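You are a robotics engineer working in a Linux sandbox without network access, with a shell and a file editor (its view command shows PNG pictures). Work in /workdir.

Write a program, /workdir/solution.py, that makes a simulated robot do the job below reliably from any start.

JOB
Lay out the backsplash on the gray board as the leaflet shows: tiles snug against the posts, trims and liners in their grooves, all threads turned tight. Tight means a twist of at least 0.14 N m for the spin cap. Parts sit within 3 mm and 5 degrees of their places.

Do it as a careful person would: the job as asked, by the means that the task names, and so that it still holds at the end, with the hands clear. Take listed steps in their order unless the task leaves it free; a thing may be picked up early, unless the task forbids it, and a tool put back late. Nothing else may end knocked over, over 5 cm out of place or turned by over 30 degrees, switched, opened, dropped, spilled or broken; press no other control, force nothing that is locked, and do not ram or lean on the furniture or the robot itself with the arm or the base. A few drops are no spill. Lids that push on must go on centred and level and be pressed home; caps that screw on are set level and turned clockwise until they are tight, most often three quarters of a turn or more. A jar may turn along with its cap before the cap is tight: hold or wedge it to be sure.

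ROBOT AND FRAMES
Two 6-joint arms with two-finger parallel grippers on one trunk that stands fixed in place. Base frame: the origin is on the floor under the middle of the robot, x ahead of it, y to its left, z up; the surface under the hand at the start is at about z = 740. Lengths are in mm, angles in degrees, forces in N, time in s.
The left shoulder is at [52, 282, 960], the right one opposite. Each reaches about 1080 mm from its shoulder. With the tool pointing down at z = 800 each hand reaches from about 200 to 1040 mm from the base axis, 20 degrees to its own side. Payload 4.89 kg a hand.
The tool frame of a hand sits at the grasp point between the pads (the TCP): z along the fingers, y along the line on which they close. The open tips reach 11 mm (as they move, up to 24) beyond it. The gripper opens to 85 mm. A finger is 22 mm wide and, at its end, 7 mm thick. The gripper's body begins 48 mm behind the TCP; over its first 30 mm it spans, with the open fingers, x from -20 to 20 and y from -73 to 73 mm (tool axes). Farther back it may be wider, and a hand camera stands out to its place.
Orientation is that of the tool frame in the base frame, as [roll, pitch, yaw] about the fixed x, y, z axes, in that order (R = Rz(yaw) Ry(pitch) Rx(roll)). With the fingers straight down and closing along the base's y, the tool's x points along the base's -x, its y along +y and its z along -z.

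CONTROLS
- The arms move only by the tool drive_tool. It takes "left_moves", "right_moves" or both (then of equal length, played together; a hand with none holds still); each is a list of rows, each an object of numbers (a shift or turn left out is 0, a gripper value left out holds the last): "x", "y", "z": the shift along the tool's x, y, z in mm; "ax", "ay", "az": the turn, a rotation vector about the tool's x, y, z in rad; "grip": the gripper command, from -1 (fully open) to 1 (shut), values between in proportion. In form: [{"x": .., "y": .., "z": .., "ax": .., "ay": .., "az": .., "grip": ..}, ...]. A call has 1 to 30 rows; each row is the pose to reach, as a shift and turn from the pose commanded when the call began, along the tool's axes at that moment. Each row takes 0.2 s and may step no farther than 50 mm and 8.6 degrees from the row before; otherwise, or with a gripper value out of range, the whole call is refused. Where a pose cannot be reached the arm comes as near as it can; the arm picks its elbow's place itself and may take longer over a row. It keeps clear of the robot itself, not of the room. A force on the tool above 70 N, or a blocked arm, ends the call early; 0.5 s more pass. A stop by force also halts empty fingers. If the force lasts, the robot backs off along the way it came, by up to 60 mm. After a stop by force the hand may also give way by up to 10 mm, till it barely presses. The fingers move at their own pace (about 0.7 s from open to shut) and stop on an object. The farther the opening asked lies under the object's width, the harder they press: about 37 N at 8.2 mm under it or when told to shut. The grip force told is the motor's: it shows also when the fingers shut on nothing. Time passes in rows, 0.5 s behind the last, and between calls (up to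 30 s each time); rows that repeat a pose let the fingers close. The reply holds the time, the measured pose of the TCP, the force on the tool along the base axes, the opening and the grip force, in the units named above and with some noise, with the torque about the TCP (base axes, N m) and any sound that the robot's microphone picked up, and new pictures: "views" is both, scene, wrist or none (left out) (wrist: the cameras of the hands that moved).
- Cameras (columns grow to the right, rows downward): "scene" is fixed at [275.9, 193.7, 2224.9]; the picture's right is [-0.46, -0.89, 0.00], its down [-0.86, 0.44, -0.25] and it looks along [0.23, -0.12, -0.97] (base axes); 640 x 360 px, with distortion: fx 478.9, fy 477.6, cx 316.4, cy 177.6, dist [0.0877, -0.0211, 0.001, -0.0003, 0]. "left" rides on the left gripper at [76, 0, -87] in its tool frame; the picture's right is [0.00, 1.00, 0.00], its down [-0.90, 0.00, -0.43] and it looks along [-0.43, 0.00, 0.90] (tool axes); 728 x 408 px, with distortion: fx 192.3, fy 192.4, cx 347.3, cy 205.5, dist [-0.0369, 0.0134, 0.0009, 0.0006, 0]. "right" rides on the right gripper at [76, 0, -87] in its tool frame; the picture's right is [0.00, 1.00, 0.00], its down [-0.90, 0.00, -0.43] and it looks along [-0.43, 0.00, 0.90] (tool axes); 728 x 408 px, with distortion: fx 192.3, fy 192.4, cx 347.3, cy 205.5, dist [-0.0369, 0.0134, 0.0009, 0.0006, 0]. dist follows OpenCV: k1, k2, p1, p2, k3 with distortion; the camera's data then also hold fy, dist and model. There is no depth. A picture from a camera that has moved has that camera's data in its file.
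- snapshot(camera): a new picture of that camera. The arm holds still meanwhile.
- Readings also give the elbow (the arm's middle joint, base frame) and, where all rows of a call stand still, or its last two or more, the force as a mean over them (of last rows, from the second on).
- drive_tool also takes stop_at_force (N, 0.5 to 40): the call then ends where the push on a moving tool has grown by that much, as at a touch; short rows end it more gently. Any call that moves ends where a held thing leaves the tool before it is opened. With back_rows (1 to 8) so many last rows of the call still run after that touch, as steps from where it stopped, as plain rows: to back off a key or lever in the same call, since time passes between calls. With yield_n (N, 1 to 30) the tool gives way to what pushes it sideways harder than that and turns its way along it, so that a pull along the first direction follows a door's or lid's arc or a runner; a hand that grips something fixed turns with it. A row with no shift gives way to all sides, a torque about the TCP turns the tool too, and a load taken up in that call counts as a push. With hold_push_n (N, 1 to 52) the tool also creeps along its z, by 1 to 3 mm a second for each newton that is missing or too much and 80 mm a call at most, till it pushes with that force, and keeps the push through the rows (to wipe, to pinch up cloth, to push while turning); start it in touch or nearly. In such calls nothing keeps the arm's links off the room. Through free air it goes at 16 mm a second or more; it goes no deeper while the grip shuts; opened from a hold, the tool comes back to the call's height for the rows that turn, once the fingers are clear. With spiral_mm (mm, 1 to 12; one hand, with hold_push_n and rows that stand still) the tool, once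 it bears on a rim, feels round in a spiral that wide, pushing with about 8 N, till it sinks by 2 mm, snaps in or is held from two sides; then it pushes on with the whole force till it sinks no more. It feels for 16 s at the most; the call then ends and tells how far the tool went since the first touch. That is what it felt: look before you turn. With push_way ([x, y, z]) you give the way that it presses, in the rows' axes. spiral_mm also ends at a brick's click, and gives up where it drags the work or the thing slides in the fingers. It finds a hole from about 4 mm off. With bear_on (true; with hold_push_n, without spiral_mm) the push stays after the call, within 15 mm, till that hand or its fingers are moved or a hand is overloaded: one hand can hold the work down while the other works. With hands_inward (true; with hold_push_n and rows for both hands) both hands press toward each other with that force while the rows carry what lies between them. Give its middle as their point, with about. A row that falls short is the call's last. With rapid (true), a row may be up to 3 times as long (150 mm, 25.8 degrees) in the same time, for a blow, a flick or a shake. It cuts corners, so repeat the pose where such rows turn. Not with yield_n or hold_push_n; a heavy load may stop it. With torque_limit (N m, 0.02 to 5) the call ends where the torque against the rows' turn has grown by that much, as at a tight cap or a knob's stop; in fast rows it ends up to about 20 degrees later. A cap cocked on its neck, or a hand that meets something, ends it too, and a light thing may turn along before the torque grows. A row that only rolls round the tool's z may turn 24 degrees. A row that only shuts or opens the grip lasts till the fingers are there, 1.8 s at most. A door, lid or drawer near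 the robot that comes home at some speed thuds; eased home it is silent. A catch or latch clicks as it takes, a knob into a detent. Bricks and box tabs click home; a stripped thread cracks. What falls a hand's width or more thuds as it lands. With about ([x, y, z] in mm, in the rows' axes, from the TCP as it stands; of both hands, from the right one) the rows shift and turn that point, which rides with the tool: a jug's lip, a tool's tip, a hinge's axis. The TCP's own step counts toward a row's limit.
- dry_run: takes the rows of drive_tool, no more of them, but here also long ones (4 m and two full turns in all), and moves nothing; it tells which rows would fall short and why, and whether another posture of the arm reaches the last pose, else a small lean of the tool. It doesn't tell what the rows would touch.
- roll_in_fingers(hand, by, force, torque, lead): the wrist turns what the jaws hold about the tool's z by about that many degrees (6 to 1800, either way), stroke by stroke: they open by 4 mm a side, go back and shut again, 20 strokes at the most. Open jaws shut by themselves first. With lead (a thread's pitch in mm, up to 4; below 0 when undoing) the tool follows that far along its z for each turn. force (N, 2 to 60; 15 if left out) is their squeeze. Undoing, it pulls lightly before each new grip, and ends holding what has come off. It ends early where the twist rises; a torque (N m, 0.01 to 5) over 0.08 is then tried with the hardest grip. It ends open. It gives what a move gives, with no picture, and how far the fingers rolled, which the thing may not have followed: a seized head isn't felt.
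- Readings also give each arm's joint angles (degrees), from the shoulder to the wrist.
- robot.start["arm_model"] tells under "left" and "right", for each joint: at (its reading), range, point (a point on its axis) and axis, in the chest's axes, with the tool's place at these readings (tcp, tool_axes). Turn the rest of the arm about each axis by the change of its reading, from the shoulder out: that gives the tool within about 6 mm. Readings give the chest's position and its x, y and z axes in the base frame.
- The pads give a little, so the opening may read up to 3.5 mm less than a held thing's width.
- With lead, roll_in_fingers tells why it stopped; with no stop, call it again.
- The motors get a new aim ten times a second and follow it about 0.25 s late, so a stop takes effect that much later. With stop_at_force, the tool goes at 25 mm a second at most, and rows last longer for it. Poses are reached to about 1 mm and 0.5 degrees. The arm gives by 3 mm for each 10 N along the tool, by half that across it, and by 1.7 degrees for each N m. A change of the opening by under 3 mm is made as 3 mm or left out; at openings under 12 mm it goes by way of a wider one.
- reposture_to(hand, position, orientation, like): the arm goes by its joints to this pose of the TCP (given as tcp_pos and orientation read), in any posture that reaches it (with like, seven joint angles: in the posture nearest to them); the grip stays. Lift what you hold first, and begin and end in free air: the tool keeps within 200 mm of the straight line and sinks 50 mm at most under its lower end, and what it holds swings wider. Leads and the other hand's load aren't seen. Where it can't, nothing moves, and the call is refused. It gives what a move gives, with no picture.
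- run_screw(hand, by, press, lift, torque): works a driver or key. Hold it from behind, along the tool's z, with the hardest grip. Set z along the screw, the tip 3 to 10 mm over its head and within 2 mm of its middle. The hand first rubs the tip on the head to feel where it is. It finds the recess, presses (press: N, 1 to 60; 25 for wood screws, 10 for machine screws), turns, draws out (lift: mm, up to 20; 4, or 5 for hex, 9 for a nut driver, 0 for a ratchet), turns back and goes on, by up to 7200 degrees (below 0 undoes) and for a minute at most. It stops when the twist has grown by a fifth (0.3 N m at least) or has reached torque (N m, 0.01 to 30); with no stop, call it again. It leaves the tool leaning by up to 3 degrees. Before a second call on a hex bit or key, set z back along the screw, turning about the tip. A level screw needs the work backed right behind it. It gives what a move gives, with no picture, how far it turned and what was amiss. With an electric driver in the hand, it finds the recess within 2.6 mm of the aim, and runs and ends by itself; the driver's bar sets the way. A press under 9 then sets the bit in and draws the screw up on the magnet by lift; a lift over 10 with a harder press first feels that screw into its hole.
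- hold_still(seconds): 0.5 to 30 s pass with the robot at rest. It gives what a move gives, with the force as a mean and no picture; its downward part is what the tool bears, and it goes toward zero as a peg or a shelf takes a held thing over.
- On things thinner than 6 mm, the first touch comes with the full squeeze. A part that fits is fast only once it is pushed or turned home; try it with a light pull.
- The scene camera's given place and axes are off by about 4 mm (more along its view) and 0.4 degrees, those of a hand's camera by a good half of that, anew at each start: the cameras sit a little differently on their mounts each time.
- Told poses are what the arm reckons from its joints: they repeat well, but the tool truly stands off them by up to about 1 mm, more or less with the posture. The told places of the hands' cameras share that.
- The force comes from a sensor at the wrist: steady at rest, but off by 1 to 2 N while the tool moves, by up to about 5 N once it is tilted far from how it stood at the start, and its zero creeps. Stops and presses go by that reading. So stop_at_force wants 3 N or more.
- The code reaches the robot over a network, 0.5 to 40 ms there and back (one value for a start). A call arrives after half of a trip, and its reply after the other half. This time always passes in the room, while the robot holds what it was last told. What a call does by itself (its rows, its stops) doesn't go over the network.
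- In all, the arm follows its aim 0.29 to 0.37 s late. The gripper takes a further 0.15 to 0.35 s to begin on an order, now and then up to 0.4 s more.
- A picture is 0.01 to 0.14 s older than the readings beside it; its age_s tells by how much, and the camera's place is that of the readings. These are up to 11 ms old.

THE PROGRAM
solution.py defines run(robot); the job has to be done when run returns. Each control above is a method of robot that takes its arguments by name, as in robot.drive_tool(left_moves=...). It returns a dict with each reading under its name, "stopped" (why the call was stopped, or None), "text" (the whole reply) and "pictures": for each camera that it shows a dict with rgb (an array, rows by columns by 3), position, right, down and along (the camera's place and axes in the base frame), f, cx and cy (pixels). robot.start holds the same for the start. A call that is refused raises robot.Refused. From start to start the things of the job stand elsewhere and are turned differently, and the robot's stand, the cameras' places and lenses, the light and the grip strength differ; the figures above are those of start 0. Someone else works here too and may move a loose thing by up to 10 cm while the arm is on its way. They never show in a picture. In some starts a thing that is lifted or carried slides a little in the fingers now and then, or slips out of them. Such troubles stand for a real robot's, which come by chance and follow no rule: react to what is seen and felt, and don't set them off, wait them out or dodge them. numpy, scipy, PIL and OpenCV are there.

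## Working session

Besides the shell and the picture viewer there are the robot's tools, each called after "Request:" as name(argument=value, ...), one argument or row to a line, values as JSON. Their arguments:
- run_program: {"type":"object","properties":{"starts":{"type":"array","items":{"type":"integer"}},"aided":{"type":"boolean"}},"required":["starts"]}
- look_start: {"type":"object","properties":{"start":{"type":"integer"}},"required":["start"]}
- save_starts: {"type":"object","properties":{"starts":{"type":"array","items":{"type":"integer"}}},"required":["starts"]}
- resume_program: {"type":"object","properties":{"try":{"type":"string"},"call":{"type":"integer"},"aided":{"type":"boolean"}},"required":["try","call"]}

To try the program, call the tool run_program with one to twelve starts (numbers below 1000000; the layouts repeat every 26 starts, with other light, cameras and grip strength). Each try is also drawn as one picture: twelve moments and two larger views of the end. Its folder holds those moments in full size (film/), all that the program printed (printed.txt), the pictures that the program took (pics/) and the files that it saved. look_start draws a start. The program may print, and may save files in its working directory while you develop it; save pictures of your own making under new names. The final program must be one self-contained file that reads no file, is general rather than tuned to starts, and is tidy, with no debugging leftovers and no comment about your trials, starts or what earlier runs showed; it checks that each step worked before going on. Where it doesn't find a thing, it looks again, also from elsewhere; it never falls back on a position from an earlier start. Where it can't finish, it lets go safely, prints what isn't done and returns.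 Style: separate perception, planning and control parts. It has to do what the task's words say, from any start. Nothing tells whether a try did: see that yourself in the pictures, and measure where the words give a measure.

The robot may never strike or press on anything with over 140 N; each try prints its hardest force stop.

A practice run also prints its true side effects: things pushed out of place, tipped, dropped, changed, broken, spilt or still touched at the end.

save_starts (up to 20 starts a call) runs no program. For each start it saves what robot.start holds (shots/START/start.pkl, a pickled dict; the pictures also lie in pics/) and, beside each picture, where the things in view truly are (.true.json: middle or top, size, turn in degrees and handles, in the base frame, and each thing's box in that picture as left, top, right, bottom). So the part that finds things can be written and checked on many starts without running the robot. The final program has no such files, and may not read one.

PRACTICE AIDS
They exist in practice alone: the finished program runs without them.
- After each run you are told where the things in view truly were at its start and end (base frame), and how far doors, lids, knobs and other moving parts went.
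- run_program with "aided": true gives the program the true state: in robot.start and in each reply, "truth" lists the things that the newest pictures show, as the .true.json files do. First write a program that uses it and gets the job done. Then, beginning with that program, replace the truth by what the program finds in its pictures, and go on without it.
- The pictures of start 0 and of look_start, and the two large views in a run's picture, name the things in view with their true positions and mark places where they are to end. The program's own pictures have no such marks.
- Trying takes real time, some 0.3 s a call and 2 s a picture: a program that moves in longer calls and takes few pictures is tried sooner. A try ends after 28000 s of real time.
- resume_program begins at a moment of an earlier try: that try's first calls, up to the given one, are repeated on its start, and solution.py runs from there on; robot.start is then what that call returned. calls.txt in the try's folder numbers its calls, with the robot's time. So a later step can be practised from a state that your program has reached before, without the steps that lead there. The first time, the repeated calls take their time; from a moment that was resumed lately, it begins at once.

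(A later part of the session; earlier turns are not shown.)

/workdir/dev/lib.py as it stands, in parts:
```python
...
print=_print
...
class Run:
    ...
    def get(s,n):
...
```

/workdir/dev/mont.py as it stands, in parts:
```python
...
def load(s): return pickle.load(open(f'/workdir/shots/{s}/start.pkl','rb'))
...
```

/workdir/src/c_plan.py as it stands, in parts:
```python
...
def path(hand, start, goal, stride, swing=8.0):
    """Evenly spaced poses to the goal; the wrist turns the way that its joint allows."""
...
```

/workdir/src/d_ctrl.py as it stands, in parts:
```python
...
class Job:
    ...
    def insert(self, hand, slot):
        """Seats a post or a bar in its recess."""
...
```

View /workdir/runs/016_start2/film.png

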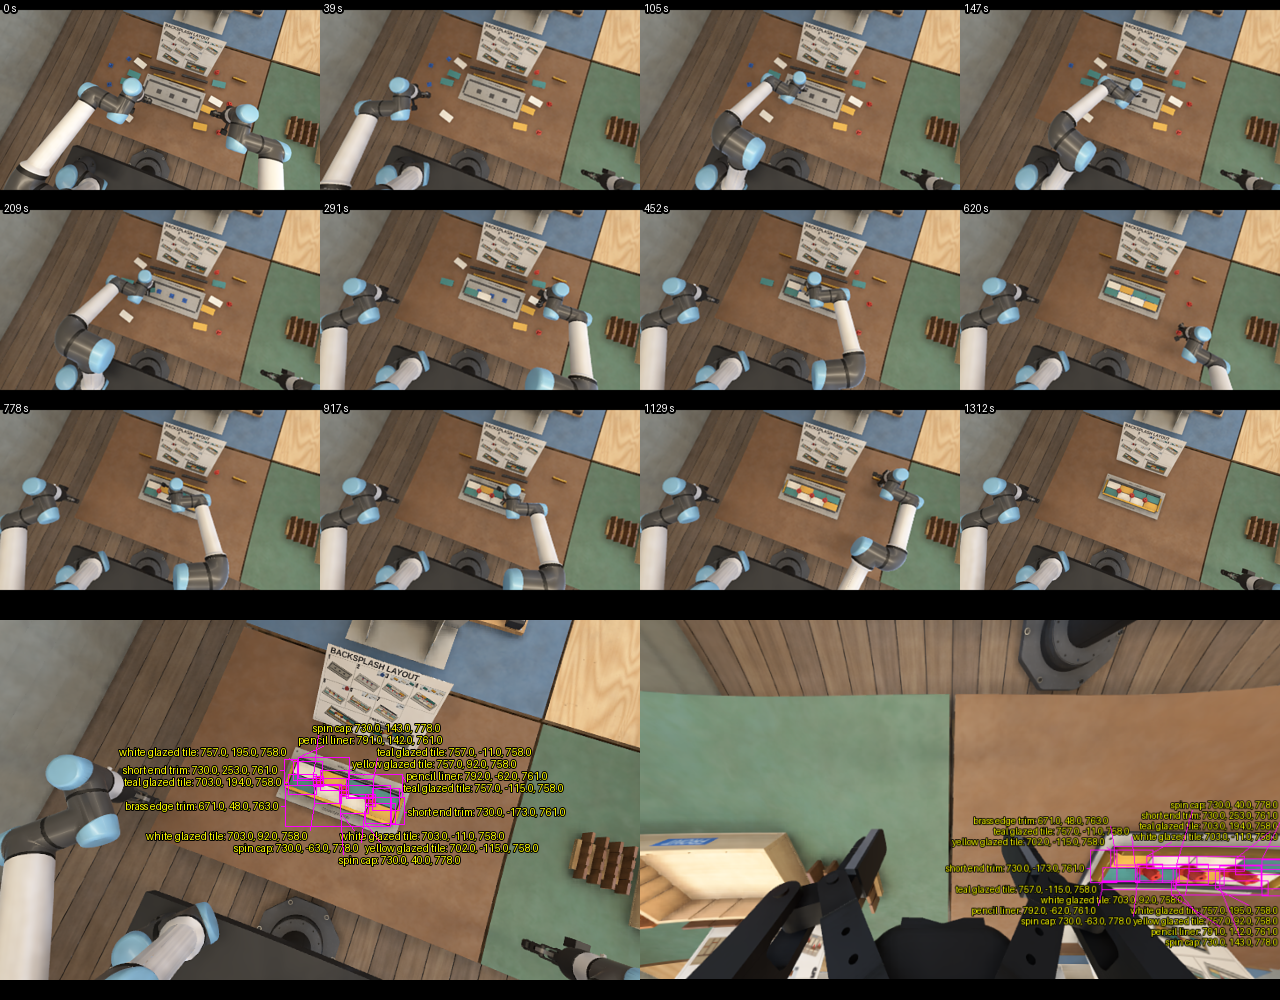

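```bash
cd /workdir && cut -c1-170 runs/016_start2/log.txt | head -150
```

```text
[17 22] touch left 0.76 [-0.1  0.2  0.6]
[26 34] calibrated left [-1.13 -0.72  6.17  0.08  0.03 -0.36] [730.88  39.28 752.03] -0.03 0.4 0.99
[32 52] touch right -0.47 [-0.2 -0.2  0.3]
[41 64] calibrated right [ 1.52 -1.28  0.32 -0.15 -0.03  0.09] [729.78  40.45 752.03] -0.13 0.16 0.99
[43 68] pattern ['teal', 'white', 'white', 'yellow', 'white', 'yellow', 'teal', 'teal'] 19 parts
[43 68] == left post
[48 93] confirm 0.94 [-0.19  0.04  0.09]
[48 93] take post left [898.82 458.88 740.34] 62 gap 30 height 17.0 lean 0 T[-0.8  0.1 -0.8] y-0.3 t0
[56 105] align [0.24 0.27 0.12] 0.93 361
[56 105] fit_held 0.88 29
[56 105] held [-0.27  0.35 -0.07 -0.01  0.02  0.46] T[-0.6  1.1 -0.4] y-0.4 t0
[62 112] lowered [-0.54  0.01 -3.04  0.42  0.09  0.02] [-0.3 -0.5  0.4] [0.07 0.   0.  ]
[65 117] rubbed 1.0 [ 0.26  0.2   0.06 -0.18 -0.21  0.02] [-0.5 -0.1  1. ] [ 0.03 -0.03 -0.01]
[69 121] align [-0.27  0.09 -0.04] 0.93 401
[69 121] inspect 0.88 [ 0.19 -0.11 -0.06  0.29 -0.45  0.13] T[-0.8  0.4 -0.5] y0.1 t0
[69 121] == middle post
[73 126] confirm 0.99 [ 0.19 -0.07 -0.11]
[73 126] take post left [652.15 521.68 740.04] 30 gap 30 height 17.0 lean 0 T[-1.1  0.3 -0.5] y-0.1 t0
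[81 140] align [ 0.24 -0.46 -0.03] 0.98 456
[81 140] fit_held 0.87 28
[81 140] held [-0.05 -0.5  -0.05 -0.   -0.01  0.17] T[-0.3  0.1  0.2] y-0.0 t0
[87 148] lowered [ 0.46 -0.17 -0.06  0.   -0.11 -0.05] [ 0.3 -0.5  0. ] [0.06 0.05 0.  ]
[91 151] align [-0.11  0.06  0.  ] 0.98 504
[91 151] inspect 0.89 [-0.01 -0.06  0.05  0.12 -0.41 -0.26] T[-0.5  0.9 -0.6] y-0.0 t0
[91 151] == right post
[95 157] confirm 0.95 [ 0.14 -0.38 -0.4 ]
[95 157] take post left [799.54 571.82 740.14] 3 gap 30 height 17.0 lean 0 T[-1.5  0.2 -0.6] y-0.3 t0
[104 173] align [ 0.05 -0.21 -0.02] 0.94 366
[104 173] fit_held 0.88 28
[104 173] held [-0.81 -0.48 -0.06 -0.   -0.06  0.7 ] T[-0.5  1.  -0.4] y-0.5 t0
[110 180] lowered [-0.1   0.72 -2.96 -0.1   0.24  0.09] [-0.2 -0.4  0.1] [0.06 0.01 0.01]
[113 185] rubbed 1.0 [ 0.09  0.01 -0.56  0.1  -0.36 -0.01] [0. 0. 1.] [-0.01  0.01  0.01]
[117 189] align [0.06 0.29 0.01] 0.99 434
[117 189] inspect 0.99 [-0.46 -0.2   0.51 -0.17 -1.13 -0.18] T[-0.9  0.7 -1.1] y0.0 t0
[117 189] == front tile 1 (teal)
[119 192] align [ 0.12  1.02 -0.02] 0.95 111
[121 194] align [-0.61 -0.12 -0.02] 0.68 49
[121 194] confirm 1.0 [ 0.44 -0.11  0.07]
[121 194] take teal tile left [791.44 371.74 739.14] 87 gap 72 height 3.0 lean 0 T[-0.4  1.3  0.9] y-0.2 t0
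[132 210] align [ 0.32 -0.89 -0.07] 0.99 182
[132 210] fit_held 0.94 82
[132 210] held [ 1.33  0.58 -0.16 -0.03 -0.43 -0.39] T[-0.9  1.1  1.2] y-0.6 t0
[138 219] lowered [-0.39  1.1   0.76 -0.07 -0.03 -0.11] [-0.8  0.6  2.8] [-0.03 -0.09  0.01]
[147 233] pushed [ 0.2  -0.03 -1.14 -0.1   0.2  -0.1 ] [-2.7  0.6  0.3]
[151 236] align [-0.4   0.24  0.13] 1.0 270
[151 236] inspect 0.91 [ 0.46 -0.49 -0.16  0.53  0.05  0.01] T[-0.5  1.2 -0. ] y0.0 t0
[151 236] == front tile 2 (white)
[155 241] confirm 0.0 [0. 0. 0.]
[157 242] review white tile [471.17 305.21] 0.0 0.0
[157 242]    then [535.93 368.3 ] 0.9
[159 244] confirm 1.0 [ 0.14 -0.14  0.03]
[159 244] take white tile left [536.14 368.52 739.58] 72 gap 72 height 3.0 lean 0 T[-1.1  0.5  0.4] y0.0 t0
[168 258] align [ 0.55 -0.3  -0.1 ] 0.95 147
[168 258] fit_held 0.74 66
[168 258] held [ 1.15  0.26 -0.07 -0.03 -0.25  0.17] T[-0.2  1.2 -0.4] y-0.4 t1
[173 265] lowered [ 0.52  0.03 -0.27 -0.27  0.05  0.15] [-0.6 -1.   0.8] [ 0.17 -0.05  0.01]
[182 279] pushed [ 0.74 -0.15 -0.44  0.3   0.    0.12] [-1.1 -0.8  1.1]
[186 283] align [-0.27 -0.24  0.09] 0.98 295
[186 283] inspect 1.0 [ 0.85 -0.67 -0.12  0.18  0.04 -0.3 ] T[-0.4  1.2 -0. ] y0.0 t0
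[186 283] == front tile 3 (white)
[191 292] confirm 1.0 [0.17 0.34 0.02]
[191 292] take white tile right [ 804.65 -281.84  739.67] 79 gap 72 height 3.0 lean 0 T[-1.6  0.8  0.3] y0.2 t0
[198 303] align [ 0.36 -0.04 -0.07] 1.0 177
[198 303] fit_held 0.82 71
[198 303] held [ 0.38  0.13 -0.09  0.01 -0.38 -0.06] T[-1.1  0.7  0.7] y0.3 t0
[203 311] lowered [ 0.03 -0.81 -0.05  0.09 -0.08 -0.34] [-0.4 -0.5 -0.6] [ 0.13 -0.03 -0.01]
[212 325] pushed [-0.34 -0.13  0.33 -0.1   0.   -0.  ] [-1.2 -0.5 -0.5]
[216 328] align [-0.35 -0.16  0.09] 0.99 300
[216 328] inspect 1.0 [ 0.   -0.72 -0.   -0.05  0.19 -0.3 ] T[-0.3  1.2 -0. ] y0.0 t0
[216 328] == front tile 4 (yellow)
[220 334] confirm 0.89 [-0.29 -0.12 -0.04]
[220 334] take yellow tile right [ 723.79 -246.68  740.06] 86 gap 72 height 3.0 lean 0 T[-0.8  0.7 -0.1] y-0.3 t0
[229 345] align [ 0.68  0.04 -0.04] 0.94 165
[229 345] fit_held 0.9 77
[229 345] held [-0.48 -0.01 -0.45  0.03  0.12  0.04] T[-1.   0.2  0.6] y0.0 t0
[237 356] lowered [ 0.41 -0.16  0.33  0.07 -0.08  0.01] [-0.1 -0.9 -0.6] [ 0.15 -0.04  0.  ]
[244 368] pushed [ 0.26  0.14 -0.87  0.4  -0.   -0.15] [-1.3 -0.5  0. ]
[248 372] align [-0.65 -0.32  0.05] 1.0 261
[248 372] inspect 1.0 [-0.41  0.12 -0.14  0.46  0.15 -0.25] T[-0.3  0.2 -0. ] y0.0 t0
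[248 372] == back tile 1 (white)
[251 381] align [ 0.71  1.13 -0.06] 0.98 57
[253 382] align [-0.49 -0.34  0.03] 1.0 18
[253 382] confirm 1.0 [-0.33  0.38  0.08]
[253 382] take white tile left [894.05 357.86 739.73] 70 gap 72 height 3.0 lean 0 T[-0.1  1.1  0.3] y0.6 t0
[262 396] align [-0.35 -0.61  0.03] 0.97 159
[262 396] fit_held 0.96 84
[262 396] held [ 1.26  0.05 -0.04 -0.03 -0.35  0.05] T[-0.8  1.5  0.2] y-0.2 t1
[265 402] lowered [-0.15  0.45  0.15  0.33  0.05  0.24] [-0.5  0.   0.4] [ 0.04 -0.09  0.01]
[272 415] pushed [-0.39 -0.23  0.67  0.3   0.2  -0.11] [-0.1 -0.8  0.1]
[276 418] align [-0.04 -0.25  0.02] 0.96 161
[276 418] inspect 1.0 [ 0.98 -0.42 -0.54 -0.12  0.31  0.13] T[-0.5  1.2 -0. ] y0.0 t0
[279 425] pushed [ 0.6   0.18  0.33  0.1   0.1  -0.2 ] [-0.3  0.8  0.2]
[283 429] align [-0.39  0.63 -0.07] 1.0 94
[283 429] inspect 1.0 [-1.06 -0.28 -0.06 -0.11 -0.48  0.14] T[-0.5  0.2 -0. ] y0.0 t0
[283 429] == back tile 2 (yellow)
[287 438] align [ 0.71 -0.26 -0.04] 0.99 171
[289 440] align [ 0.06 -0.17  0.05] 0.94 102
[289 440] confirm 0.99 [0.12 0.16 0.14]
[289 440] take yellow tile right [ 586.57 -228.5   740.03] 98 gap 72 height 3.0 lean 0 T[-0.6  0.5 -0. ] y0.5 t0
[297 453] align [-0.64  0.67 -0.03] 0.99 129
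[297 453] fit_held 0.95 80
[297 453] held [-0.47 -0.43 -0.32  0.02 -0.44  0.05] T[-0.2  0.6  0.2] y0.0 t0
[303 462] lowered [ 0.04 -0.6  -0.18  0.02  0.03  0.12] [-0.2 -0.7  0.4] [ 0.03 -0.02 -0.01]
[309 473] pushed [-0.14 -0.08  0.13 -0.2   0.   -0.13] [ 0.7 -0.9 -0.6]
[313 477] align [0.39 0.22 0.07] 1.0 177
[313 477] inspect 0.92 [ 0.38  0.35 -0.33 -1.09  0.63 -0.41] T[-1.4  0.2 -0. ] y0.0 t0
[313 477] == back tile 3 (teal)
[317 481] confirm 1.0 [-0.43 -0.1   0.04]
[317 481] take teal tile right [ 942.75 -266.71  739.32] 96 gap 72 height 3.0 lean 0 T[-0.7  0.7  0.7] y0.5 t0
[327 497] align [-0.41  0.07 -0.07] 1.0 131
[327 497] fit_held 0.92 78
[327 497] held [-0.72 -0.66 -0.23  0.01 -0.13  0.23] T[0.1 0.8 0.6] y-0.3 t0
[330 503] lowered [ 0.32 -0.13  0.84  0.11  0.13 -0.36] [0.8 0.2 0.4] [-0.01  0.12  0.02]
[338 516] pushed [-0.28 -0.07  0.24 -0.2  -0.2   0.18] [ 1.  -0.8 -0.3]
[342 519] align [ 0.64 -0.1   0.01] 0.99 153
[342 519] inspect 0.89 [ 0.07  0.47 -0.13  0.11  0.11 -0.14] T[-1.3  0.2 -0. ] y0.0 t0
[342 519] == back tile 4 (teal)
[346 530] align [-0.28  0.65 -0.  ] 1.0 74
[348 531] align [0. 0. 0.] 0.0 0
[348 531] confirm 1.0 [-0.02  0.36  0.12]
[348 531] take teal tile left [714.77 399.18 738.98] 95 gap 72 height 3.0 lean 0 T[-0.8  1.8  1. ] y-0.5 t0
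[358 547] align [ 1.06  0.   -0.01] 0.95 101
[358 547] fit_held 0.99 86
[358 547] held [ 1.74  0.13  0.06 -0.04 -0.06  0.27] T[-0.5  2.9  1.1] y-0.3 t1
[361 553] lowered [ 0.05  0.54  0.4  -0.46 -0.06  0.05] [-0.7  0.9  1. ] [-0.09 -0.09 -0.01]
[363 555] !! back tile 4 (teal): no free way for the left hand
[365 560] == back tile 4 (teal)
[368 577] align [ 0.16 -0.3  -0.03] 1.0 195
[370 587] align [-0.65  0.22  0.01] 0.95 167
[370 587] confirm 0.81 [ 0.18 -0.04  0.05]
[370 587] take teal tile right [ 769.9  -112.14  752.22] -90 gap 58 height 3.0 lean 0 T[-0.9  0.1 -0.2] y0.2 t0
[376 594] align [ 0.09 -0.14  0.03] 0.96 139
[376 594] fit_held 0.85 72
[376 594] held [ 0.26 -0.7  -0.22 -0.02  0.19  0.28] T[-0.5  0.1  0.1] y0.0 t0
[379 600] lowered [-0.28 -0.32 -0.07 -0.02 -0.09 -0.08] [-0.9 -0.7  0.3] [ 0.14 -0.02  0.04]
[384 610] pushed [-0.21  0.02 -0.46 -0.1  -0.2  -0.  ] [ 0.8 -0.4 -0.7]
[388 613] align [ 0.15  0.62 -0.05] 1.0 97
[388 613] inspect 0.99 [-0.34  0.16 -0.1  -0.46 -0.02 -0.06] T[-1.3  0.2 -0. ] y0.0 t0
[388 613] == left spin cap
[392 618] confirm 0.96 [-0.01 -0.34 -0.41]
[392 618] take spin cap right [ 594.54 -370.15  740.01] 137 gap 44 height 8.0 lean 0 
[401 632] align [-0.57 -0.3   0.04] 0.9 269
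[401 632] fit_held 0.76 17
[401 632] held [ 0.03 -0.19  0.02  0.01  0.01 -0.32] 
[408 642] lowered [ 0.62  0.39 -6.7   0.31 -0.21  0.01] [-0.2 -0.5  0.6] [ 0.09 -0.01  0.02]
[408 642] cap at 6.7
[409 646] stroke 99 [-0.02  0.09  6.1 ] [ 0.05 -0.12  0.04] 22.1
[413 652] stroke 0 [0.28 0.49 6.3 ] [ 0.16 -0.01  0.  ] 22.1
[414 660] stroke 180 [ 0.28 -0.51  4.8 ] [0.13 0.01 0.03] 22.1
[417 665] stroke 0 [0.28 0.39 4.3 ] [0.11 0.03 0.  ] 22.1
```

```bash
cd /workdir && grep -n -B4 -A8 "slipped" runs/01[56]*/log.txt | cut -c1-200; cat dev/t11.py; cd dev; python3 t11.py 016 2>&1 | tail -60
```

```text
runs/016_start0/log.txt-259-[707 1202] == right liner
runs/016_start0/log.txt-260-[712 1212] confirm 0.94 [ 0.27  0.86 -0.11]
runs/016_start0/log.txt-261-[712 1212] take liner right [900.2  -98.65 739.64] 80 gap 38 height 4.0 lean 0 T[0.8 2.6 0.4] y-0.2 t0
runs/016_start0/log.txt-262-[719 1222] STOP stopped in row 2 (right hand): the held thing left the tool; the commanded pose is now the measured one
runs/016_start0/log.txt:263:[719 1222] !! right liner: the liner slipped out of the fingers
runs/016_start0/log.txt-264-[721 1224] == right liner
runs/016_start0/log.txt-265-[723 1228] align [ 0.2  -0.69  0.01] 1.0 108
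runs/016_start0/log.txt-266-[725 1232] align [0.14 0.19 0.  ] 1.0 123
runs/016_start0/log.txt-267-[729 1237] confirm 0.93 [0.14 0.61 0.08]
runs/016_start0/log.txt-268-[729 1237] take liner right [907.08 -99.19 739.65] 81 gap 38 height 4.0 lean 0 T[1.9 2.2 0.3] y0.5 t0
runs/016_start0/log.txt-269-[740 1251] align [-0.33  0.72 -0.01] 1.0 124
runs/016_start0/log.txt-270-[740 1251] fit_held 0.53 41
runs/016_start0/log.txt-271-[740 1251]    slid -9 0.74 55
--
runs/016_start3/log.txt-90-[258 401]    slid 3 0.68 61
runs/016_start3/log.txt-91-[258 401] held [-2.11 -1.32 -1.89  0.07  3.31  0.29] T[-2.4  1.2 -2.6] y-0.4 t0
runs/016_start3/log.txt-92-[260 406] lowered [ 0.03 -0.29 -5.11  0.32  0.11 -0.37] [-0.9  0.1 -1.2] [-0.01 -0.14  0.01]
runs/016_start3/log.txt-93-[261 407] STOP stopped in row 3 (right hand): the held thing left the tool; the commanded pose is now the measured one
runs/016_start3/log.txt:94:[261 407] !! front tile 4 (yellow): the yellow tile slipped out of the fingers
runs/016_start3/log.txt-95-[263 409] == front tile 4 (yellow)
runs/016_start3/log.txt-96-[265 413] align [-0.41 -0.46 -0.04] 0.92 307
runs/016_start3/log.txt-97-[267 417] align [ 0.6  -0.24  0.03] 0.93 278
runs/016_start3/log.txt-98-[271 422] confirm 1.0 [0.17 0.04 0.03]
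runs/016_start3/log.txt-99-[271 422] take yellow tile right [ 413.62 -337.38  739.83] 141 gap 72 height 3.0 lean 0 T[-0.6 -0.6  0.2] y0.2 t0
runs/016_start3/log.txt-100-[278 434] align [-0.1   0.76 -0.03] 0.96 171
runs/016_start3/log.txt-101-[278 434] fit_held 0.98 82
runs/016_start3/log.txt-102-[278 434] held [ 0.13 -0.28 -0.38  0.   -0.18 -0.06] T[-0.9 -0.6  0.9] y0.3 t0
--
runs/016_start6/log.txt-109-[322 499] == back tile 4 (teal)
runs/016_start6/log.txt-110-[327 508] confirm 1.0 [ 0.02  0.08 -0.  ]
runs/016_start6/log.txt-111-[327 508] take teal tile left [764.43 371.13 739.48] 98 gap 72 height 3.0 lean 0 T[0.6 0.9 0.5] y0.2 t0
runs/016_start6/log.txt-112-[331 514] STOP stopped in row 2 (left hand): the held thing left the tool; the commanded pose is now the measured one
runs/016_start6/log.txt:113:[331 514] !! back tile 4 (teal): the teal tile slipped out of the fingers
runs/016_start6/log.txt-114-[333 516] == back tile 4 (teal)
runs/016_start6/log.txt-115-[337 522] align [-0.18  0.09 -0.02] 1.0 110
runs/016_start6/log.txt-116-[341 528] confirm 1.0 [-0.67 -0.01  0.02]
runs/016_start6/log.txt-117-[341 528] take teal tile left [763.   370.74 739.64] 98 gap 72 height 3.0 lean 0 T[1.  1.3 0.4] y0.4 t0
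runs/016_start6/log.txt-118-[348 539] align [ 0.15 -0.21 -0.07] 1.0 95
runs/016_start6/log.txt-119-[348 539] fit_held 0.51 44
runs/016_start6/log.txt-120-[348 539]    slid 3 0.99 82
runs/016_start6/log.txt-121-[348 539] held [ 0.37  0.33 -2.83 -0.01  0.26  0.13] T[1.  1.3 0.3] y-0.2 t1
from lib import *
NM={v:k for k,v in NAMES.items()}
for r in sys.argv[1:]:
  for d in sorted(glob.glob(f'runs/{r}*')):
    R=Run(d);out=[];cnt=0
    for n,l in R.looks.items():
        if l['held'] is None or not any(x[4] for x in l['parts']): continue
        k=KINDS[[x[0] for x in l['parts'] if x[4]][0]];f=l['tool']@l['held'];mid=apply(f,[0,0,k.height/2])
        c=[t for t in R.rec[n][2].get('truth',[]) if t['name']==NM[k]]
        if not c: continue
        t=min(c,key=lambda t:np.linalg.norm(t['centre']-mid));e=(t['centre']-mid)@l['tool'][:3,:3];cnt+=1
        if np.linalg.norm(e)>2.6 or t['tilt']>1: out.append(f"{n} {k.name} {e.round(1)} t{t['tilt']} y{wrap(t['yaw']-yaw_of(f),k.period):.0f}")
    print(d,cnt,'; '.join(out))
```

```bash
cd /workdir && python3 dev/t11.py 016 2>&1 | tail -20; python3 - <<'E'
import sys; sys.path.insert(0,'dev')
from lib import *
for r,n in (('016_start0',719),('016_start3',261),('016_start6',331)):
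    R=Run(r)
    for k in range(n-3,n+1):
        name,kw,rep=R.rec[k]
        h='right' if 'right_moves' in kw else 'left'
        print(r,k,name,len(kw.get(h+'_moves',[])),{x:y for x,y in kw.items() if 'moves' not in x},rep['time_s'],rep[h+'_tcp_pos'],rep[h+'_finger_gap'],rep[h+'_grip_force'],rep['stopped'])
    print(R.rec[n][2]['text'][:600])
E
```

```text
runs/016_start0 17 643 short trim [-1.6  2.4 -0.3] t0 y0; 672 long trim [ 2.9  0.4 -0.8] t0 y0; 740 liner [-2.6 -1.6 -0.2] t0 y-0
runs/016_start2 20 602 short trim [-2.7  1.5 -1. ] t3 y0; 621 short trim [ 3.8  1.  -1.8] t5 y-0
runs/016_start3 13 204 white tile [1.6 0.6 5.4] t1 y0; 258 yellow tile [0.6 1.1 4.5] t0 y-0
runs/016_start4 11 
runs/016_start5 17 318 teal tile [ 2.3  0.8 -0.8] t0 y0; 644 liner [-0.3  0.7  3.8] t5 y-0; 661 liner [ 2.2  1.2 -1.7] t0 y0
runs/016_start6 19 348 teal tile [1.7 0.7 2.5] t1 y-0; 673 short trim [-0.6 -0.5  3.6] t0 y-0; 689 short trim [-1.  -0.3  3. ] t1 y0; 704 short trim [-1.3 -0.7  2.6] t1 y0
016_start0 716 drive_tool 1 {} 1218.2 [901.4, -94.9, 768.5] 23.2 0.1 None
016_start0 717 drive_tool 2 {} 1219.3 [901.3, -94.8, 780.1] 23.2 0.1 None
016_start0 718 drive_tool 1 {} 1220.8 [901.3, -94.8, 780.2] 16.0 36.6 None
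016_start0 719 drive_tool 2 {} 1221.8 [901.2, -94.9, 796.1] 0.0 27.3 stopped in row 2 (right hand): the held thing left the tool; the commanded pose is now the measured one
time_s: 1221.8
left_tcp_pos: [449.9, 599.0, 1001.9]
left_orientation: [179.9, 0.0, 179.7]
left_wrist_force: [0.9, 0.8, 0.5]
left_wrist_torque: [-0.09, 0.11, 0.0]
left_finger_gap: 85.2
left_grip_force: 0.0
left_joint angles: [-42.8, -8.1, 0.0, 118.6, 110.5, 90.1, -43.1]
left_elbow: [21.0, 373.8, 1381.0]
right_tcp_pos: [901.2, -94.9, 796.1]
right_orientation: [-179.8, 0.3, -99.5]
right_wrist_force: [0.4, 0.2, 0.1]
right_wrist_torque: [-0.04, 0.02, -0.04]
right_finger_gap: 0.0
right_grip_force: 27.3
right_joint angles: [12.5, 71.4, 0.0, 27.0, 98.7, 89.8, -68.0]
right_elbow: [452.2, -326.1, 1095.1Traceback (most recent call last):
  File "<stdin>", line 8, in <module>
KeyError: 'time_s'
```

```bash
cd /workdir && python3 - <<'E'
import json,glob
t=json.load(open(sorted(glob.glob('shots/1/**/*scene*.true.json',recursive=True)+glob.glob('shots/*/pics/*scene*.true.json'))[0]))
for x in (t if isinstance(t,list) else t.get('things',t)): print(x)
E
ls; ls tmp | head -50
```

```text
{'name': 'leveling post', 'centre': [655.0, 512.0, 758.0], 'size': [34.0, 34.0, 37.0], 'yaw': -70.0, 'tilt': 0, 'foot_top_z': [740.0, 777.0]}
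{'name': 'leveling post', 'centre': [734.0, 496.0, 758.0], 'size': [34.0, 34.0, 37.0], 'yaw': 127.0, 'tilt': 0, 'foot_top_z': [740.0, 777.0], 'box': [154, 209, 169, 223]}
{'name': 'leveling post', 'centre': [819.0, 488.0, 758.0], 'size': [34.0, 34.0, 37.0], 'yaw': -54.0, 'tilt': 0, 'foot_top_z': [740.0, 777.0], 'box': [146, 184, 161, 198]}
{'name': 'teal glazed tile', 'centre': [672.0, 360.0, 746.0], 'size': [100.0, 50.0, 12.0], 'yaw': -90.0, 'tilt': 0, 'foot_top_z': [740.0, 752.0], 'box': [193, 206, 211, 219]}
{'name': 'white glazed tile', 'centre': [748.0, -267.0, 746.0], 'size': [100.0, 50.0, 12.0], 'yaw': 88.0, 'tilt': 0, 'foot_top_z': [740.0, 752.0], 'box': [359, 95, 392, 119]}
{'name': 'white glazed tile', 'centre': [496.0, 253.0, 746.0], 'size': [100.0, 50.0, 12.0], 'yaw': 21.0, 'tilt': 0, 'foot_top_z': [740.0, 752.0], 'box': [252, 233, 284, 264]}
{'name': 'yellow glazed tile', 'centre': [676.0, -253.0, 746.0], 'size': [100.0, 50.0, 12.0], 'yaw': -85.0, 'tilt': 0, 'foot_top_z': [740.0, 752.0], 'box': [365, 114, 398, 141]}
{'name': 'white glazed tile', 'centre': [842.0, 346.0, 746.0], 'size': [100.0, 50.0, 12.0], 'yaw': 64.0, 'tilt': 0, 'foot_top_z': [740.0, 752.0], 'box': [176, 157, 209, 173]}
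{'name': 'yellow glazed tile', 'centre': [614.0, -415.0, 746.0], 'size': [100.0, 50.0, 12.0], 'yaw': 134.0, 'tilt': 0, 'foot_top_z': [740.0, 752.0], 'box': [423, 108, 446, 138]}
{'name': 'teal glazed tile', 'centre': [749.0, 355.0, 746.0], 'size': [100.0, 50.0, 12.0], 'yaw': -82.0, 'tilt': 0, 'foot_top_z': [740.0, 752.0], 'box': [184, 182, 209, 206]}
{'name': 'teal glazed tile', 'centre': [891.0, -295.0, 746.0], 'size': [100.0, 50.0, 12.0], 'yaw': -82.0, 'tilt': 0, 'foot_top_z': [740.0, 752.0], 'box': [346, 55, 377, 82]}
{'name': 'brass edge trim', 'centre': [822.0, 14.0, 752.0], 'size': [409.0, 12.0, 24.0], 'yaw': -85.0, 'tilt': 0, 'foot_top_z': [740.0, 764.0], 'box': [233, 91, 342, 159]}
{'name': 'pencil liner', 'centre': [911.0, 141.0, 752.0], 'size': [203.0, 16.0, 24.0], 'yaw': -99.0, 'tilt': 0, 'foot_top_z': [740.0, 764.0], 'box': [211, 106, 273, 132]}
{'name': 'short end trim', 'centre': [930.0, 453.0, 752.0], 'size': [103.0, 12.0, 24.0], 'yaw': -168.0, 'tilt': 0, 'foot_top_z': [740.0, 764.0], 'box': [138, 142, 162, 170]}
{'name': 'pencil liner', 'centre': [901.0, -96.0, 752.0], 'size': [203.0, 16.0, 24.0], 'yaw': -100.0, 'tilt': 0, 'foot_top_z': [740.0, 764.0], 'box': [277, 79, 338, 102]}
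{'name': 'short end trim', 'centre': [1031.0, -158.0, 752.0], 'size': [103.0, 12.0, 24.0], 'yaw': 11.0, 'tilt': 0, 'foot_top_z': [740.0, 764.0], 'box': [296, 38, 317, 64]}
dev
pics
runs
shots
solution.py
src
start0
tmp
a.png
b.png
m0.png
m12.png
m18.png
m24.png
m6.png
o1
o2
replay.txt
t0.png
t16.png
```

```bash
cd /workdir; grep -n "spin cap" runs/016_start6/log.txt | head; sed -n '128,200p' runs/016_start6/log.txt | cut -c1-170
```

```text
126:[363 562] == left spin cap
128:[368 572] take spin cap right [ 885.96 -325.59  740.37] 22 gap 44 height 8.0 lean 0 
154:[433 668] !! left spin cap: the left spin cap does not go onto its post
156:[442 681] == left spin cap
158:[448 693] take spin cap left [515.57 148.5  740.  ] 0 gap 44 height 8.0 lean 0 
180:[503 800] == middle spin cap
182:[508 809] take spin cap right [ 665.44 -378.95  740.2 ] -7 gap 44 height 8.0 lean 0 
203:[560 916] == right spin cap
205:[564 922] take spin cap right [ 607.13 -394.71  740.22] 12 gap 44 height 8.0 lean 0 
[368 572] take spin cap right [ 885.96 -325.59  740.37] 22 gap 44 height 8.0 lean 0 
[375 584] align [-0.07  0.01 -0.07] 0.99 232
[375 584] fit_held 0.29 6
[375 584]    slid -6 0.55 11
[375 584] held [ 3.49 -0.1  -0.57  0.01 -0.6   0.19] 
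[382 593] lowered [  0.15  -0.18 -19.46  -0.01  -0.4   -0.21] [-0.2 -0.7  1.6] [ 0.09 -0.01 -0.01]
[385 598] rubbed 0.8 [ -0.45   0.92 -19.37   0.09   0.1   -0.01] [-0.8 -0.6  2.3] [ 0.09 -0.12 -0.01]
[389 605] rubbed 1.4 [  0.55   0.41 -19.56   0.09   0.1    0.09] [ 0.7 -0.2  0.9] [ 0.02  0.12 -0.01]
[393 611] rubbed 2.2 [  0.35   0.32 -19.36   0.09   0.    -0.11] [-0.2 -0.6  1.5] [ 0.08 -0.01 -0.03]
[394 612] cap at 19.56
[397 614] align [-0.09  0.11  0.03] 0.99 236
[397 614] fit_held 0.59 12
[397 614] held [-0.41  0.14 -0.04  0.   -0.03  0.2 ] 
[399 618] lowered [  0.04   0.23 -19.42   0.09  -0.03  -0.27] [-0.1  0.   2.5] [ 0.    0.   -0.02]
[402 623] rubbed 0.8 [  0.84  -0.37 -19.71  -0.11  -0.13   0.13] [-0.3  0.1  1.9] [-0.02 -0.01 -0.02]
[406 630] rubbed 1.4 [  1.04  -0.37 -19.71   0.08  -0.33   0.93] [-0.1 -1.4  0.5] [ 0.19  0.   -0.02]
[410 636] rubbed 2.2 [  0.24   0.43 -19.42   0.19   0.17  -0.27] [ 0.2 -0.9  1.6] [ 0.11  0.03 -0.03]
[411 638] cap at 19.42
[414 640] align [ 0.13  0.01 -0.02] 1.0 234
[414 640] fit_held 0.59 12
[414 640] held [ 0.11 -0.06 -0.02  0.01 -0.02 -0.  ] 
[420 648] lowered [  0.41   0.76 -19.49  -0.02  -0.55   0.21] [ 0.3 -0.4  1.1] [ 0.05  0.07 -0.02]
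[423 653] rubbed 0.8 [ -0.5    0.06 -19.5    0.39   0.25  -0.39] [-0.2 -0.8  2.3] [ 0.11 -0.03 -0.03]
[427 659] rubbed 1.4 [  0.4   -0.84 -19.59   0.09   0.05  -0.29] [ 0.8 -0.6  2. ] [ 0.08  0.12 -0.01]
[431 666] rubbed 2.2 [  0.8    0.26 -19.59  -0.11   0.05  -0.29] [ 0.2 -0.4  1.8] [ 0.05  0.07 -0.03]
[432 667] cap at 19.6
[433 668] !! left spin cap: the left spin cap does not go onto its post
[439 678] aside [520. 150.] -2.3
[442 681] == left spin cap
[448 693] confirm 0.83 [-0.    0.12 -0.02]
[448 693] take spin cap left [515.57 148.5  740.  ] 0 gap 44 height 8.0 lean 0 
[455 702] align [-0.31 -0.27  0.08] 0.98 236
[455 702] fit_held 0.42 10
[455 702] held [-0.41 -0.05 -0.02  0.01 -0.02  0.08] 
[460 708] lowered [ -0.18   0.07 -21.48  -0.11   0.38   0.22] [0.3 0.6 0.3] [-0.03  0.05  0.03]
[463 714] rubbed 0.8 [  1.31  -0.53 -15.08   0.19  -0.02  -0.18] [1.1 2.7 1.1] [0.05 0.03 0.01]
[464 716] cap at 6.68
[465 721] stroke 143 [-1.51  0.47  5.78] [0.16 0.03 0.06] 20.3
[472 730] stroke 0 [ 0.19 -0.23  5.78] [0.   0.03 0.01] 20.3
[473 738] stroke 180 [-0.31  0.37  4.38] [0.13 0.22 0.05] 20.3
[476 743] stroke 0 [0.39 0.17 5.18] [-0.01  0.02  0.02] 20.3
[477 748] stroke 180 [-0.11  0.27  3.58] [0.13 0.24 0.05] 20.3
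[481 754] stroke 0 [-0.21  0.27  3.18] [-0.01  0.01  0.01] 20.3
[482 761] stroke 180 [-0.21  0.47  1.88] [ 0.12 -0.01  0.05] 20.3
[485 766] stroke 0 [-0.61  0.17  2.78] [ 0.   -0.04  0.01] 20.3
[486 772] stroke 180 [-0.11  0.77  1.68] [ 0.12 -0.02  0.05] 20.3
[490 778] stroke 0 [0.29 0.07 2.18] [-0.01 -0.04  0.01] 20.3
[491 785] stroke 180 [-0.01  0.17  0.78] [0.09 0.17 0.05] 20.3
[495 791] stroke 0 [-0.41  0.27  1.08] [0.02 0.06 0.02] 20.3
[498 796] tight? [-0.03  0.    0.26] 1.18 20.3
[503 800] align [ 0.28  0.31 -0.01] 1.0 229
[503 800] inspect 0.78 [ 0.63 -0.04 -0.15  0.05 -0.2   2.83] 
[503 800] == middle spin cap
[508 809] confirm 0.95 [ 0.12 -0.03  1.56]
[508 809] take spin cap right [ 665.44 -378.95  740.2 ] -7 gap 44 height 8.0 lean 0 
[515 820] align [-0.22 -0.19  0.  ] 0.98 297
[515 820] fit_held 0.74 17
[515 820] held [-0.36 -0.01  0.03  0.   -0.    1.27] 
[521 830] lowered [ 0.72  0.59 -6.62  0.2  -0.1  -0.08] [ 0.6 -1.   1.3] [0.14 0.07 0.  ]
[521 830] cap at 6.62
[522 833] stroke 102 [-0.51  0.21  6.12] [0.17 0.02 0.02] 22.0
[526 839] stroke 0 [ 0.19 -0.19  5.82] [-0.04  0.01  0.  ] 22.0
[527 845] stroke 179 [-0.21  0.51  4.72] [0.08 0.05 0.01] 22.0
[534 854] stroke 0 [-0.31 -0.49  5.22] [ 0.04  0.02 -0.02] 22.0
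[535 860] stroke 180 [-0.01  0.61  4.02] [0.12 0.14 0.02] 22.0
[538 866] stroke 0 [-0.51 -0.09  4.42] [ 0.04 -0.08 -0.02] 22.0
[539 872] stroke 180 [-0.11  0.71  3.32] [0.03 0.12 0.02] 22.0
[543 879] stroke 0 [0.19 0.51 3.22] [ 0.04  0.03 -0.02] 22.0
[544 885] stroke 179 [-0.51  0.51  1.62] [-0.05  0.14  0.02] 22.0
[547 890] stroke 0 [0.09 0.41 2.52] [0.01 0.   0.  ] 21.7
[548 896] stroke 180 [-0.21  0.51  1.12] [0.12 0.04 0.01] 21.7
[552 902] stroke 0 [-0.11 -0.39  0.22] [ 0.03  0.   -0.02] 21.7
[555 912] tight? [ 0.   -0.01  0.21] -0.08 20.3
```

```bash
cd /workdir && grep -h -E "lowered|rubbed|cap at|== " runs/01[56]*/log.txt | awk '/==/{name=$0;next} {print name " :: " $0}' | grep "spin cap" | cut -c1-190
```

```text
[411 602] == left spin cap :: [432 637] lowered [-0.02  0.   -6.81 -0.17  0.14  0.14] [ 0.2 -1.   2.6] [ 0.07 -0.03  0.  ]
[411 602] == left spin cap :: [432 637] cap at 6.81
[466 720] == middle spin cap :: [486 750] lowered [-0.12  0.43 -6.54  0.16  0.2   0.19] [ 0.6 -0.4  1.6] [0.04 0.05 0.  ]
[466 720] == middle spin cap :: [486 750] cap at 6.54
[524 832] == right spin cap :: [545 861] lowered [ 0.04  0.71 -6.25  0.08  0.03 -0.  ] [0.9 0.2 1.4] [-0.05  0.08  0.  ]
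[524 832] == right spin cap :: [545 861] cap at 6.25
[378 605] == left spin cap :: [400 641] lowered [  0.1   -0.79 -21.29  -0.3   -0.32   0.26] [0.5 0.2 0.1] [-0.02  0.06 -0.01]
[378 605] == left spin cap :: [403 646] rubbed 0.8 [  1.47   0.83 -15.99   0.2   -0.02  -0.94] [0.2 0.4 0.1] [-0.08  0.    0.  ]
[378 605] == left spin cap :: [404 649] cap at 6.69
[443 739] == middle spin cap :: [459 764] lowered [ -0.11   0.02 -20.99   0.01   0.28   0.15] [0.6 0.6 0.3] [-0.11  0.07 -0.03]
[443 739] == middle spin cap :: [462 770] rubbed 0.8 [  0.08  -0.08 -15.09   0.21  -0.02  -0.15] [0.5 1.  0.4] [-0.15  0.07 -0.03]
[443 739] == middle spin cap :: [463 772] cap at 6.49
[503 869] == right spin cap :: [519 895] lowered [  0.06   0.22 -20.92   0.2   -0.04  -0.2 ] [0.  0.9 0.1] [-0.16  0.01 -0.03]
[503 869] == right spin cap :: [522 900] rubbed 0.8 [  0.28  -0.48 -14.72  -0.2   -0.13  -0.1 ] [0.2 0.4 0.6] [-0.07  0.01 -0.03]
[503 869] == right spin cap :: [523 903] cap at 6.42
[388 613] == left spin cap :: [408 642] lowered [ 0.62  0.39 -6.7   0.31 -0.21  0.01] [-0.2 -0.5  0.6] [ 0.09 -0.01  0.02]
[388 613] == left spin cap :: [408 642] cap at 6.7
[443 726] == middle spin cap :: [457 750] lowered [-0.19 -0.06 -6.35  0.01 -0.13  0.33] [ 0.2 -1.1  0.4] [0.13 0.04 0.01]
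[443 726] == middle spin cap :: [457 750] cap at 6.35
[518 868] == right spin cap :: [532 888] lowered [ 0.04  0.11 -6.37  0.41  0.05  0.09] [-0.4 -1.   0. ] [ 0.15 -0.02  0.01]
[518 868] == right spin cap :: [532 888] cap at 6.37
[364 591] == left spin cap :: [379 621] lowered [ 0.08  0.35 -6.91 -0.1   0.18 -0.01] [ 0.1 -0.3  1.6] [0.06 0.03 0.02]
[364 591] == left spin cap :: [379 621] cap at 6.91
[413 706] == middle spin cap :: [428 732] lowered [-0.54 -0.08 -6.67  0.2   0.07  0.27] [ 0.  -0.8  1.4] [ 0.1  -0.02  0.01]
[413 706] == middle spin cap :: [428 732] cap at 6.67
[465 821] == right spin cap :: [482 848] lowered [ 0.2   0.38 -6.7  -0.09 -0.34 -0.32] [ 0.1 -0.6  1. ] [0.08 0.07 0.03]
[465 821] == right spin cap :: [482 848] cap at 6.7
[363 562] == left spin cap :: [382 593] lowered [  0.15  -0.18 -19.46  -0.01  -0.4   -0.21] [-0.2 -0.7  1.6] [ 0.09 -0.01 -0.01]
[363 562] == left spin cap :: [385 598] rubbed 0.8 [ -0.45   0.92 -19.37   0.09   0.1   -0.01] [-0.8 -0.6  2.3] [ 0.09 -0.12 -0.01]
[363 562] == left spin cap :: [389 605] rubbed 1.4 [  0.55   0.41 -19.56   0.09   0.1    0.09] [ 0.7 -0.2  0.9] [ 0.02  0.12 -0.01]
[363 562] == left spin cap :: [393 611] rubbed 2.2 [  0.35   0.32 -19.36   0.09   0.    -0.11] [-0.2 -0.6  1.5] [ 0.08 -0.01 -0.03]
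[363 562] == left spin cap :: [394 612] cap at 19.56
[363 562] == left spin cap :: [399 618] lowered [  0.04   0.23 -19.42   0.09  -0.03  -0.27] [-0.1  0.   2.5] [ 0.    0.   -0.02]
[363 562] == left spin cap :: [402 623] rubbed 0.8 [  0.84  -0.37 -19.71  -0.11  -0.13   0.13] [-0.3  0.1  1.9] [-0.02 -0.01 -0.02]
[363 562] == left spin cap :: [406 630] rubbed 1.4 [  1.04  -0.37 -19.71   0.08  -0.33   0.93] [-0.1 -1.4  0.5] [ 0.19  0.   -0.02]
[363 562] == left spin cap :: [410 636] rubbed 2.2 [  0.24   0.43 -19.42   0.19   0.17  -0.27] [ 0.2 -0.9  1.6] [ 0.11  0.03 -0.03]
[363 562] == left spin cap :: [411 638] cap at 19.42
[363 562] == left spin cap :: [420 648] lowered [  0.41   0.76 -19.49  -0.02  -0.55   0.21] [ 0.3 -0.4  1.1] [ 0.05  0.07 -0.02]
[363 562] == left spin cap :: [423 653] rubbed 0.8 [ -0.5    0.06 -19.5    0.39   0.25  -0.39] [-0.2 -0.8  2.3] [ 0.11 -0.03 -0.03]
[363 562] == left spin cap :: [427 659] rubbed 1.4 [  0.4   -0.84 -19.59   0.09   0.05  -0.29] [ 0.8 -0.6  2. ] [ 0.08  0.12 -0.01]
[363 562] == left spin cap :: [431 666] rubbed 2.2 [  0.8    0.26 -19.59  -0.11   0.05  -0.29] [ 0.2 -0.4  1.8] [ 0.05  0.07 -0.03]
[363 562] == left spin cap :: [432 667] cap at 19.6
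[442 681] == left spin cap :: [460 708] lowered [ -0.18   0.07 -21.48  -0.11   0.38   0.22] [0.3 0.6 0.3] [-0.03  0.05  0.03]
[442 681] == left spin cap :: [463 714] rubbed 0.8 [  1.31  -0.53 -15.08   0.19  -0.02  -0.18] [1.1 2.7 1.1] [0.05 0.03 0.01]
[442 681] == left spin cap :: [464 716] cap at 6.68
[503 800] == middle spin cap :: [521 830] lowered [ 0.72  0.59 -6.62  0.2  -0.1  -0.08] [ 0.6 -1.   1.3] [0.14 0.07 0.  ]
[503 800] == middle spin cap :: [521 830] cap at 6.62
[560 916] == right spin cap :: [574 940] lowered [ 0.15  0.16 -6.6  -0.2  -0.35  0.23] [0.1 0.4 1. ] [-0.05  0.02 -0.01]
[560 916] == right spin cap :: [574 940] cap at 6.6
```

```bash
cd /workdir && grep -n -B12 -A12 '!!' runs/016_start4/log.txt | cut -c1-170 | head -60; grep -h -E "pushed" runs/01[56]*/log.txt | awk '{print $4,$5,$6,$7}' | tr -d '[' | awk '{print $1}' | sort -n | tr '\n' ' '
```

```text
120-[308 519] == back tile 4 (teal)
121-[311 529] align [-0.36  0.69 -0.04] 1.0 79
122-[313 530] align [-0.55 -0.    0.05] 1.0 3
123-[313 530] confirm 1.0 [0.11 0.62 0.08]
124-[313 530] take teal tile left [703.58 392.08 739.36] 85 gap 72 height 3.0 lean 0 T[0.4 0.9 0.6] y0.3 t0
125-[321 545] align [ 1.12 -0.27 -0.02] 0.99 105
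126-[321 545] fit_held 0.98 83
127-[321 545] held [ 1.58  0.59 -0.15 -0.04 -0.31  0.07] T[0.7 1.6 1.5] y-0.0 t0
128-[325 552] lowered [ 0.21 -0.78  0.64  0.24 -0.31 -0.14] [0.5 0.4 0.9] [-0.11  0.11 -0.02]
129-[334 567] pushed [-6.32  0.11 -0.93 -0.3  -0.1   0.13] [0.8 0.2 0.1]
130-[338 571] align [-0.33  0.01  0.04] 1.0 111
131-[338 571] inspect 0.32 [ 0.45 -1.68 -0.06  0.   -0.03 -0.69] T[5.9 1.3 0.2] y0.1 t0
132:[338 571] !! back tile 4 (teal): the back tile 4 (teal) is not in its place
133-[340 574] == back tile 4 (teal)
134-[342 576] align [-0.22 -0.54 -0.05] 0.87 195
135-[344 579] align [ 0.03 -0.35  0.06] 0.92 271
136:[383 634] !! back tile 4 (teal): no teal tile was found
137-[385 639] == back tile 4 (teal)
138:[425 696] !! back tile 4 (teal): no teal tile was found
139-[427 700] == back tile 4 (teal)
140:[467 757] !! back tile 4 (teal): no teal tile was found
141-[469 762] == back tile 4 (teal)
142:[509 818] !! back tile 4 (teal): no teal tile was found
143-[511 823] == back tile 4 (teal)
144:[551 880] !! back tile 4 (teal): no teal tile was found
145:[556 891] !! Not done: back tile 4 (teal), left spin cap, middle spin cap, right spin cap, left short trim, right short trim, long trim, left liner, right liner
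-6.32 -0.99 -0.93 -0.45 -0.44 -0.43 -0.41 -0.41 -0.39 -0.36 -0.34 -0.33 -0.29 -0.28 -0.27 -0.21 -0.19 -0.18 -0.16 -0.14 -0.13 -0.13 -0.1 -0.09 -0.08 -0.04 -0.04 -0.03 -0.02 -0.02 -0.01 -0.01 -0.01 -0. 0.03 0.05 0.05 0.07 0.13 0.15 0.17 0.19 0.2 0.23 0.23 0.24 0.26 0.3 0.33 0.34 0.37 0.45 0.48 0.49 0.6 0.6 0.69 0.72 0.74 0.74 0.96 
```

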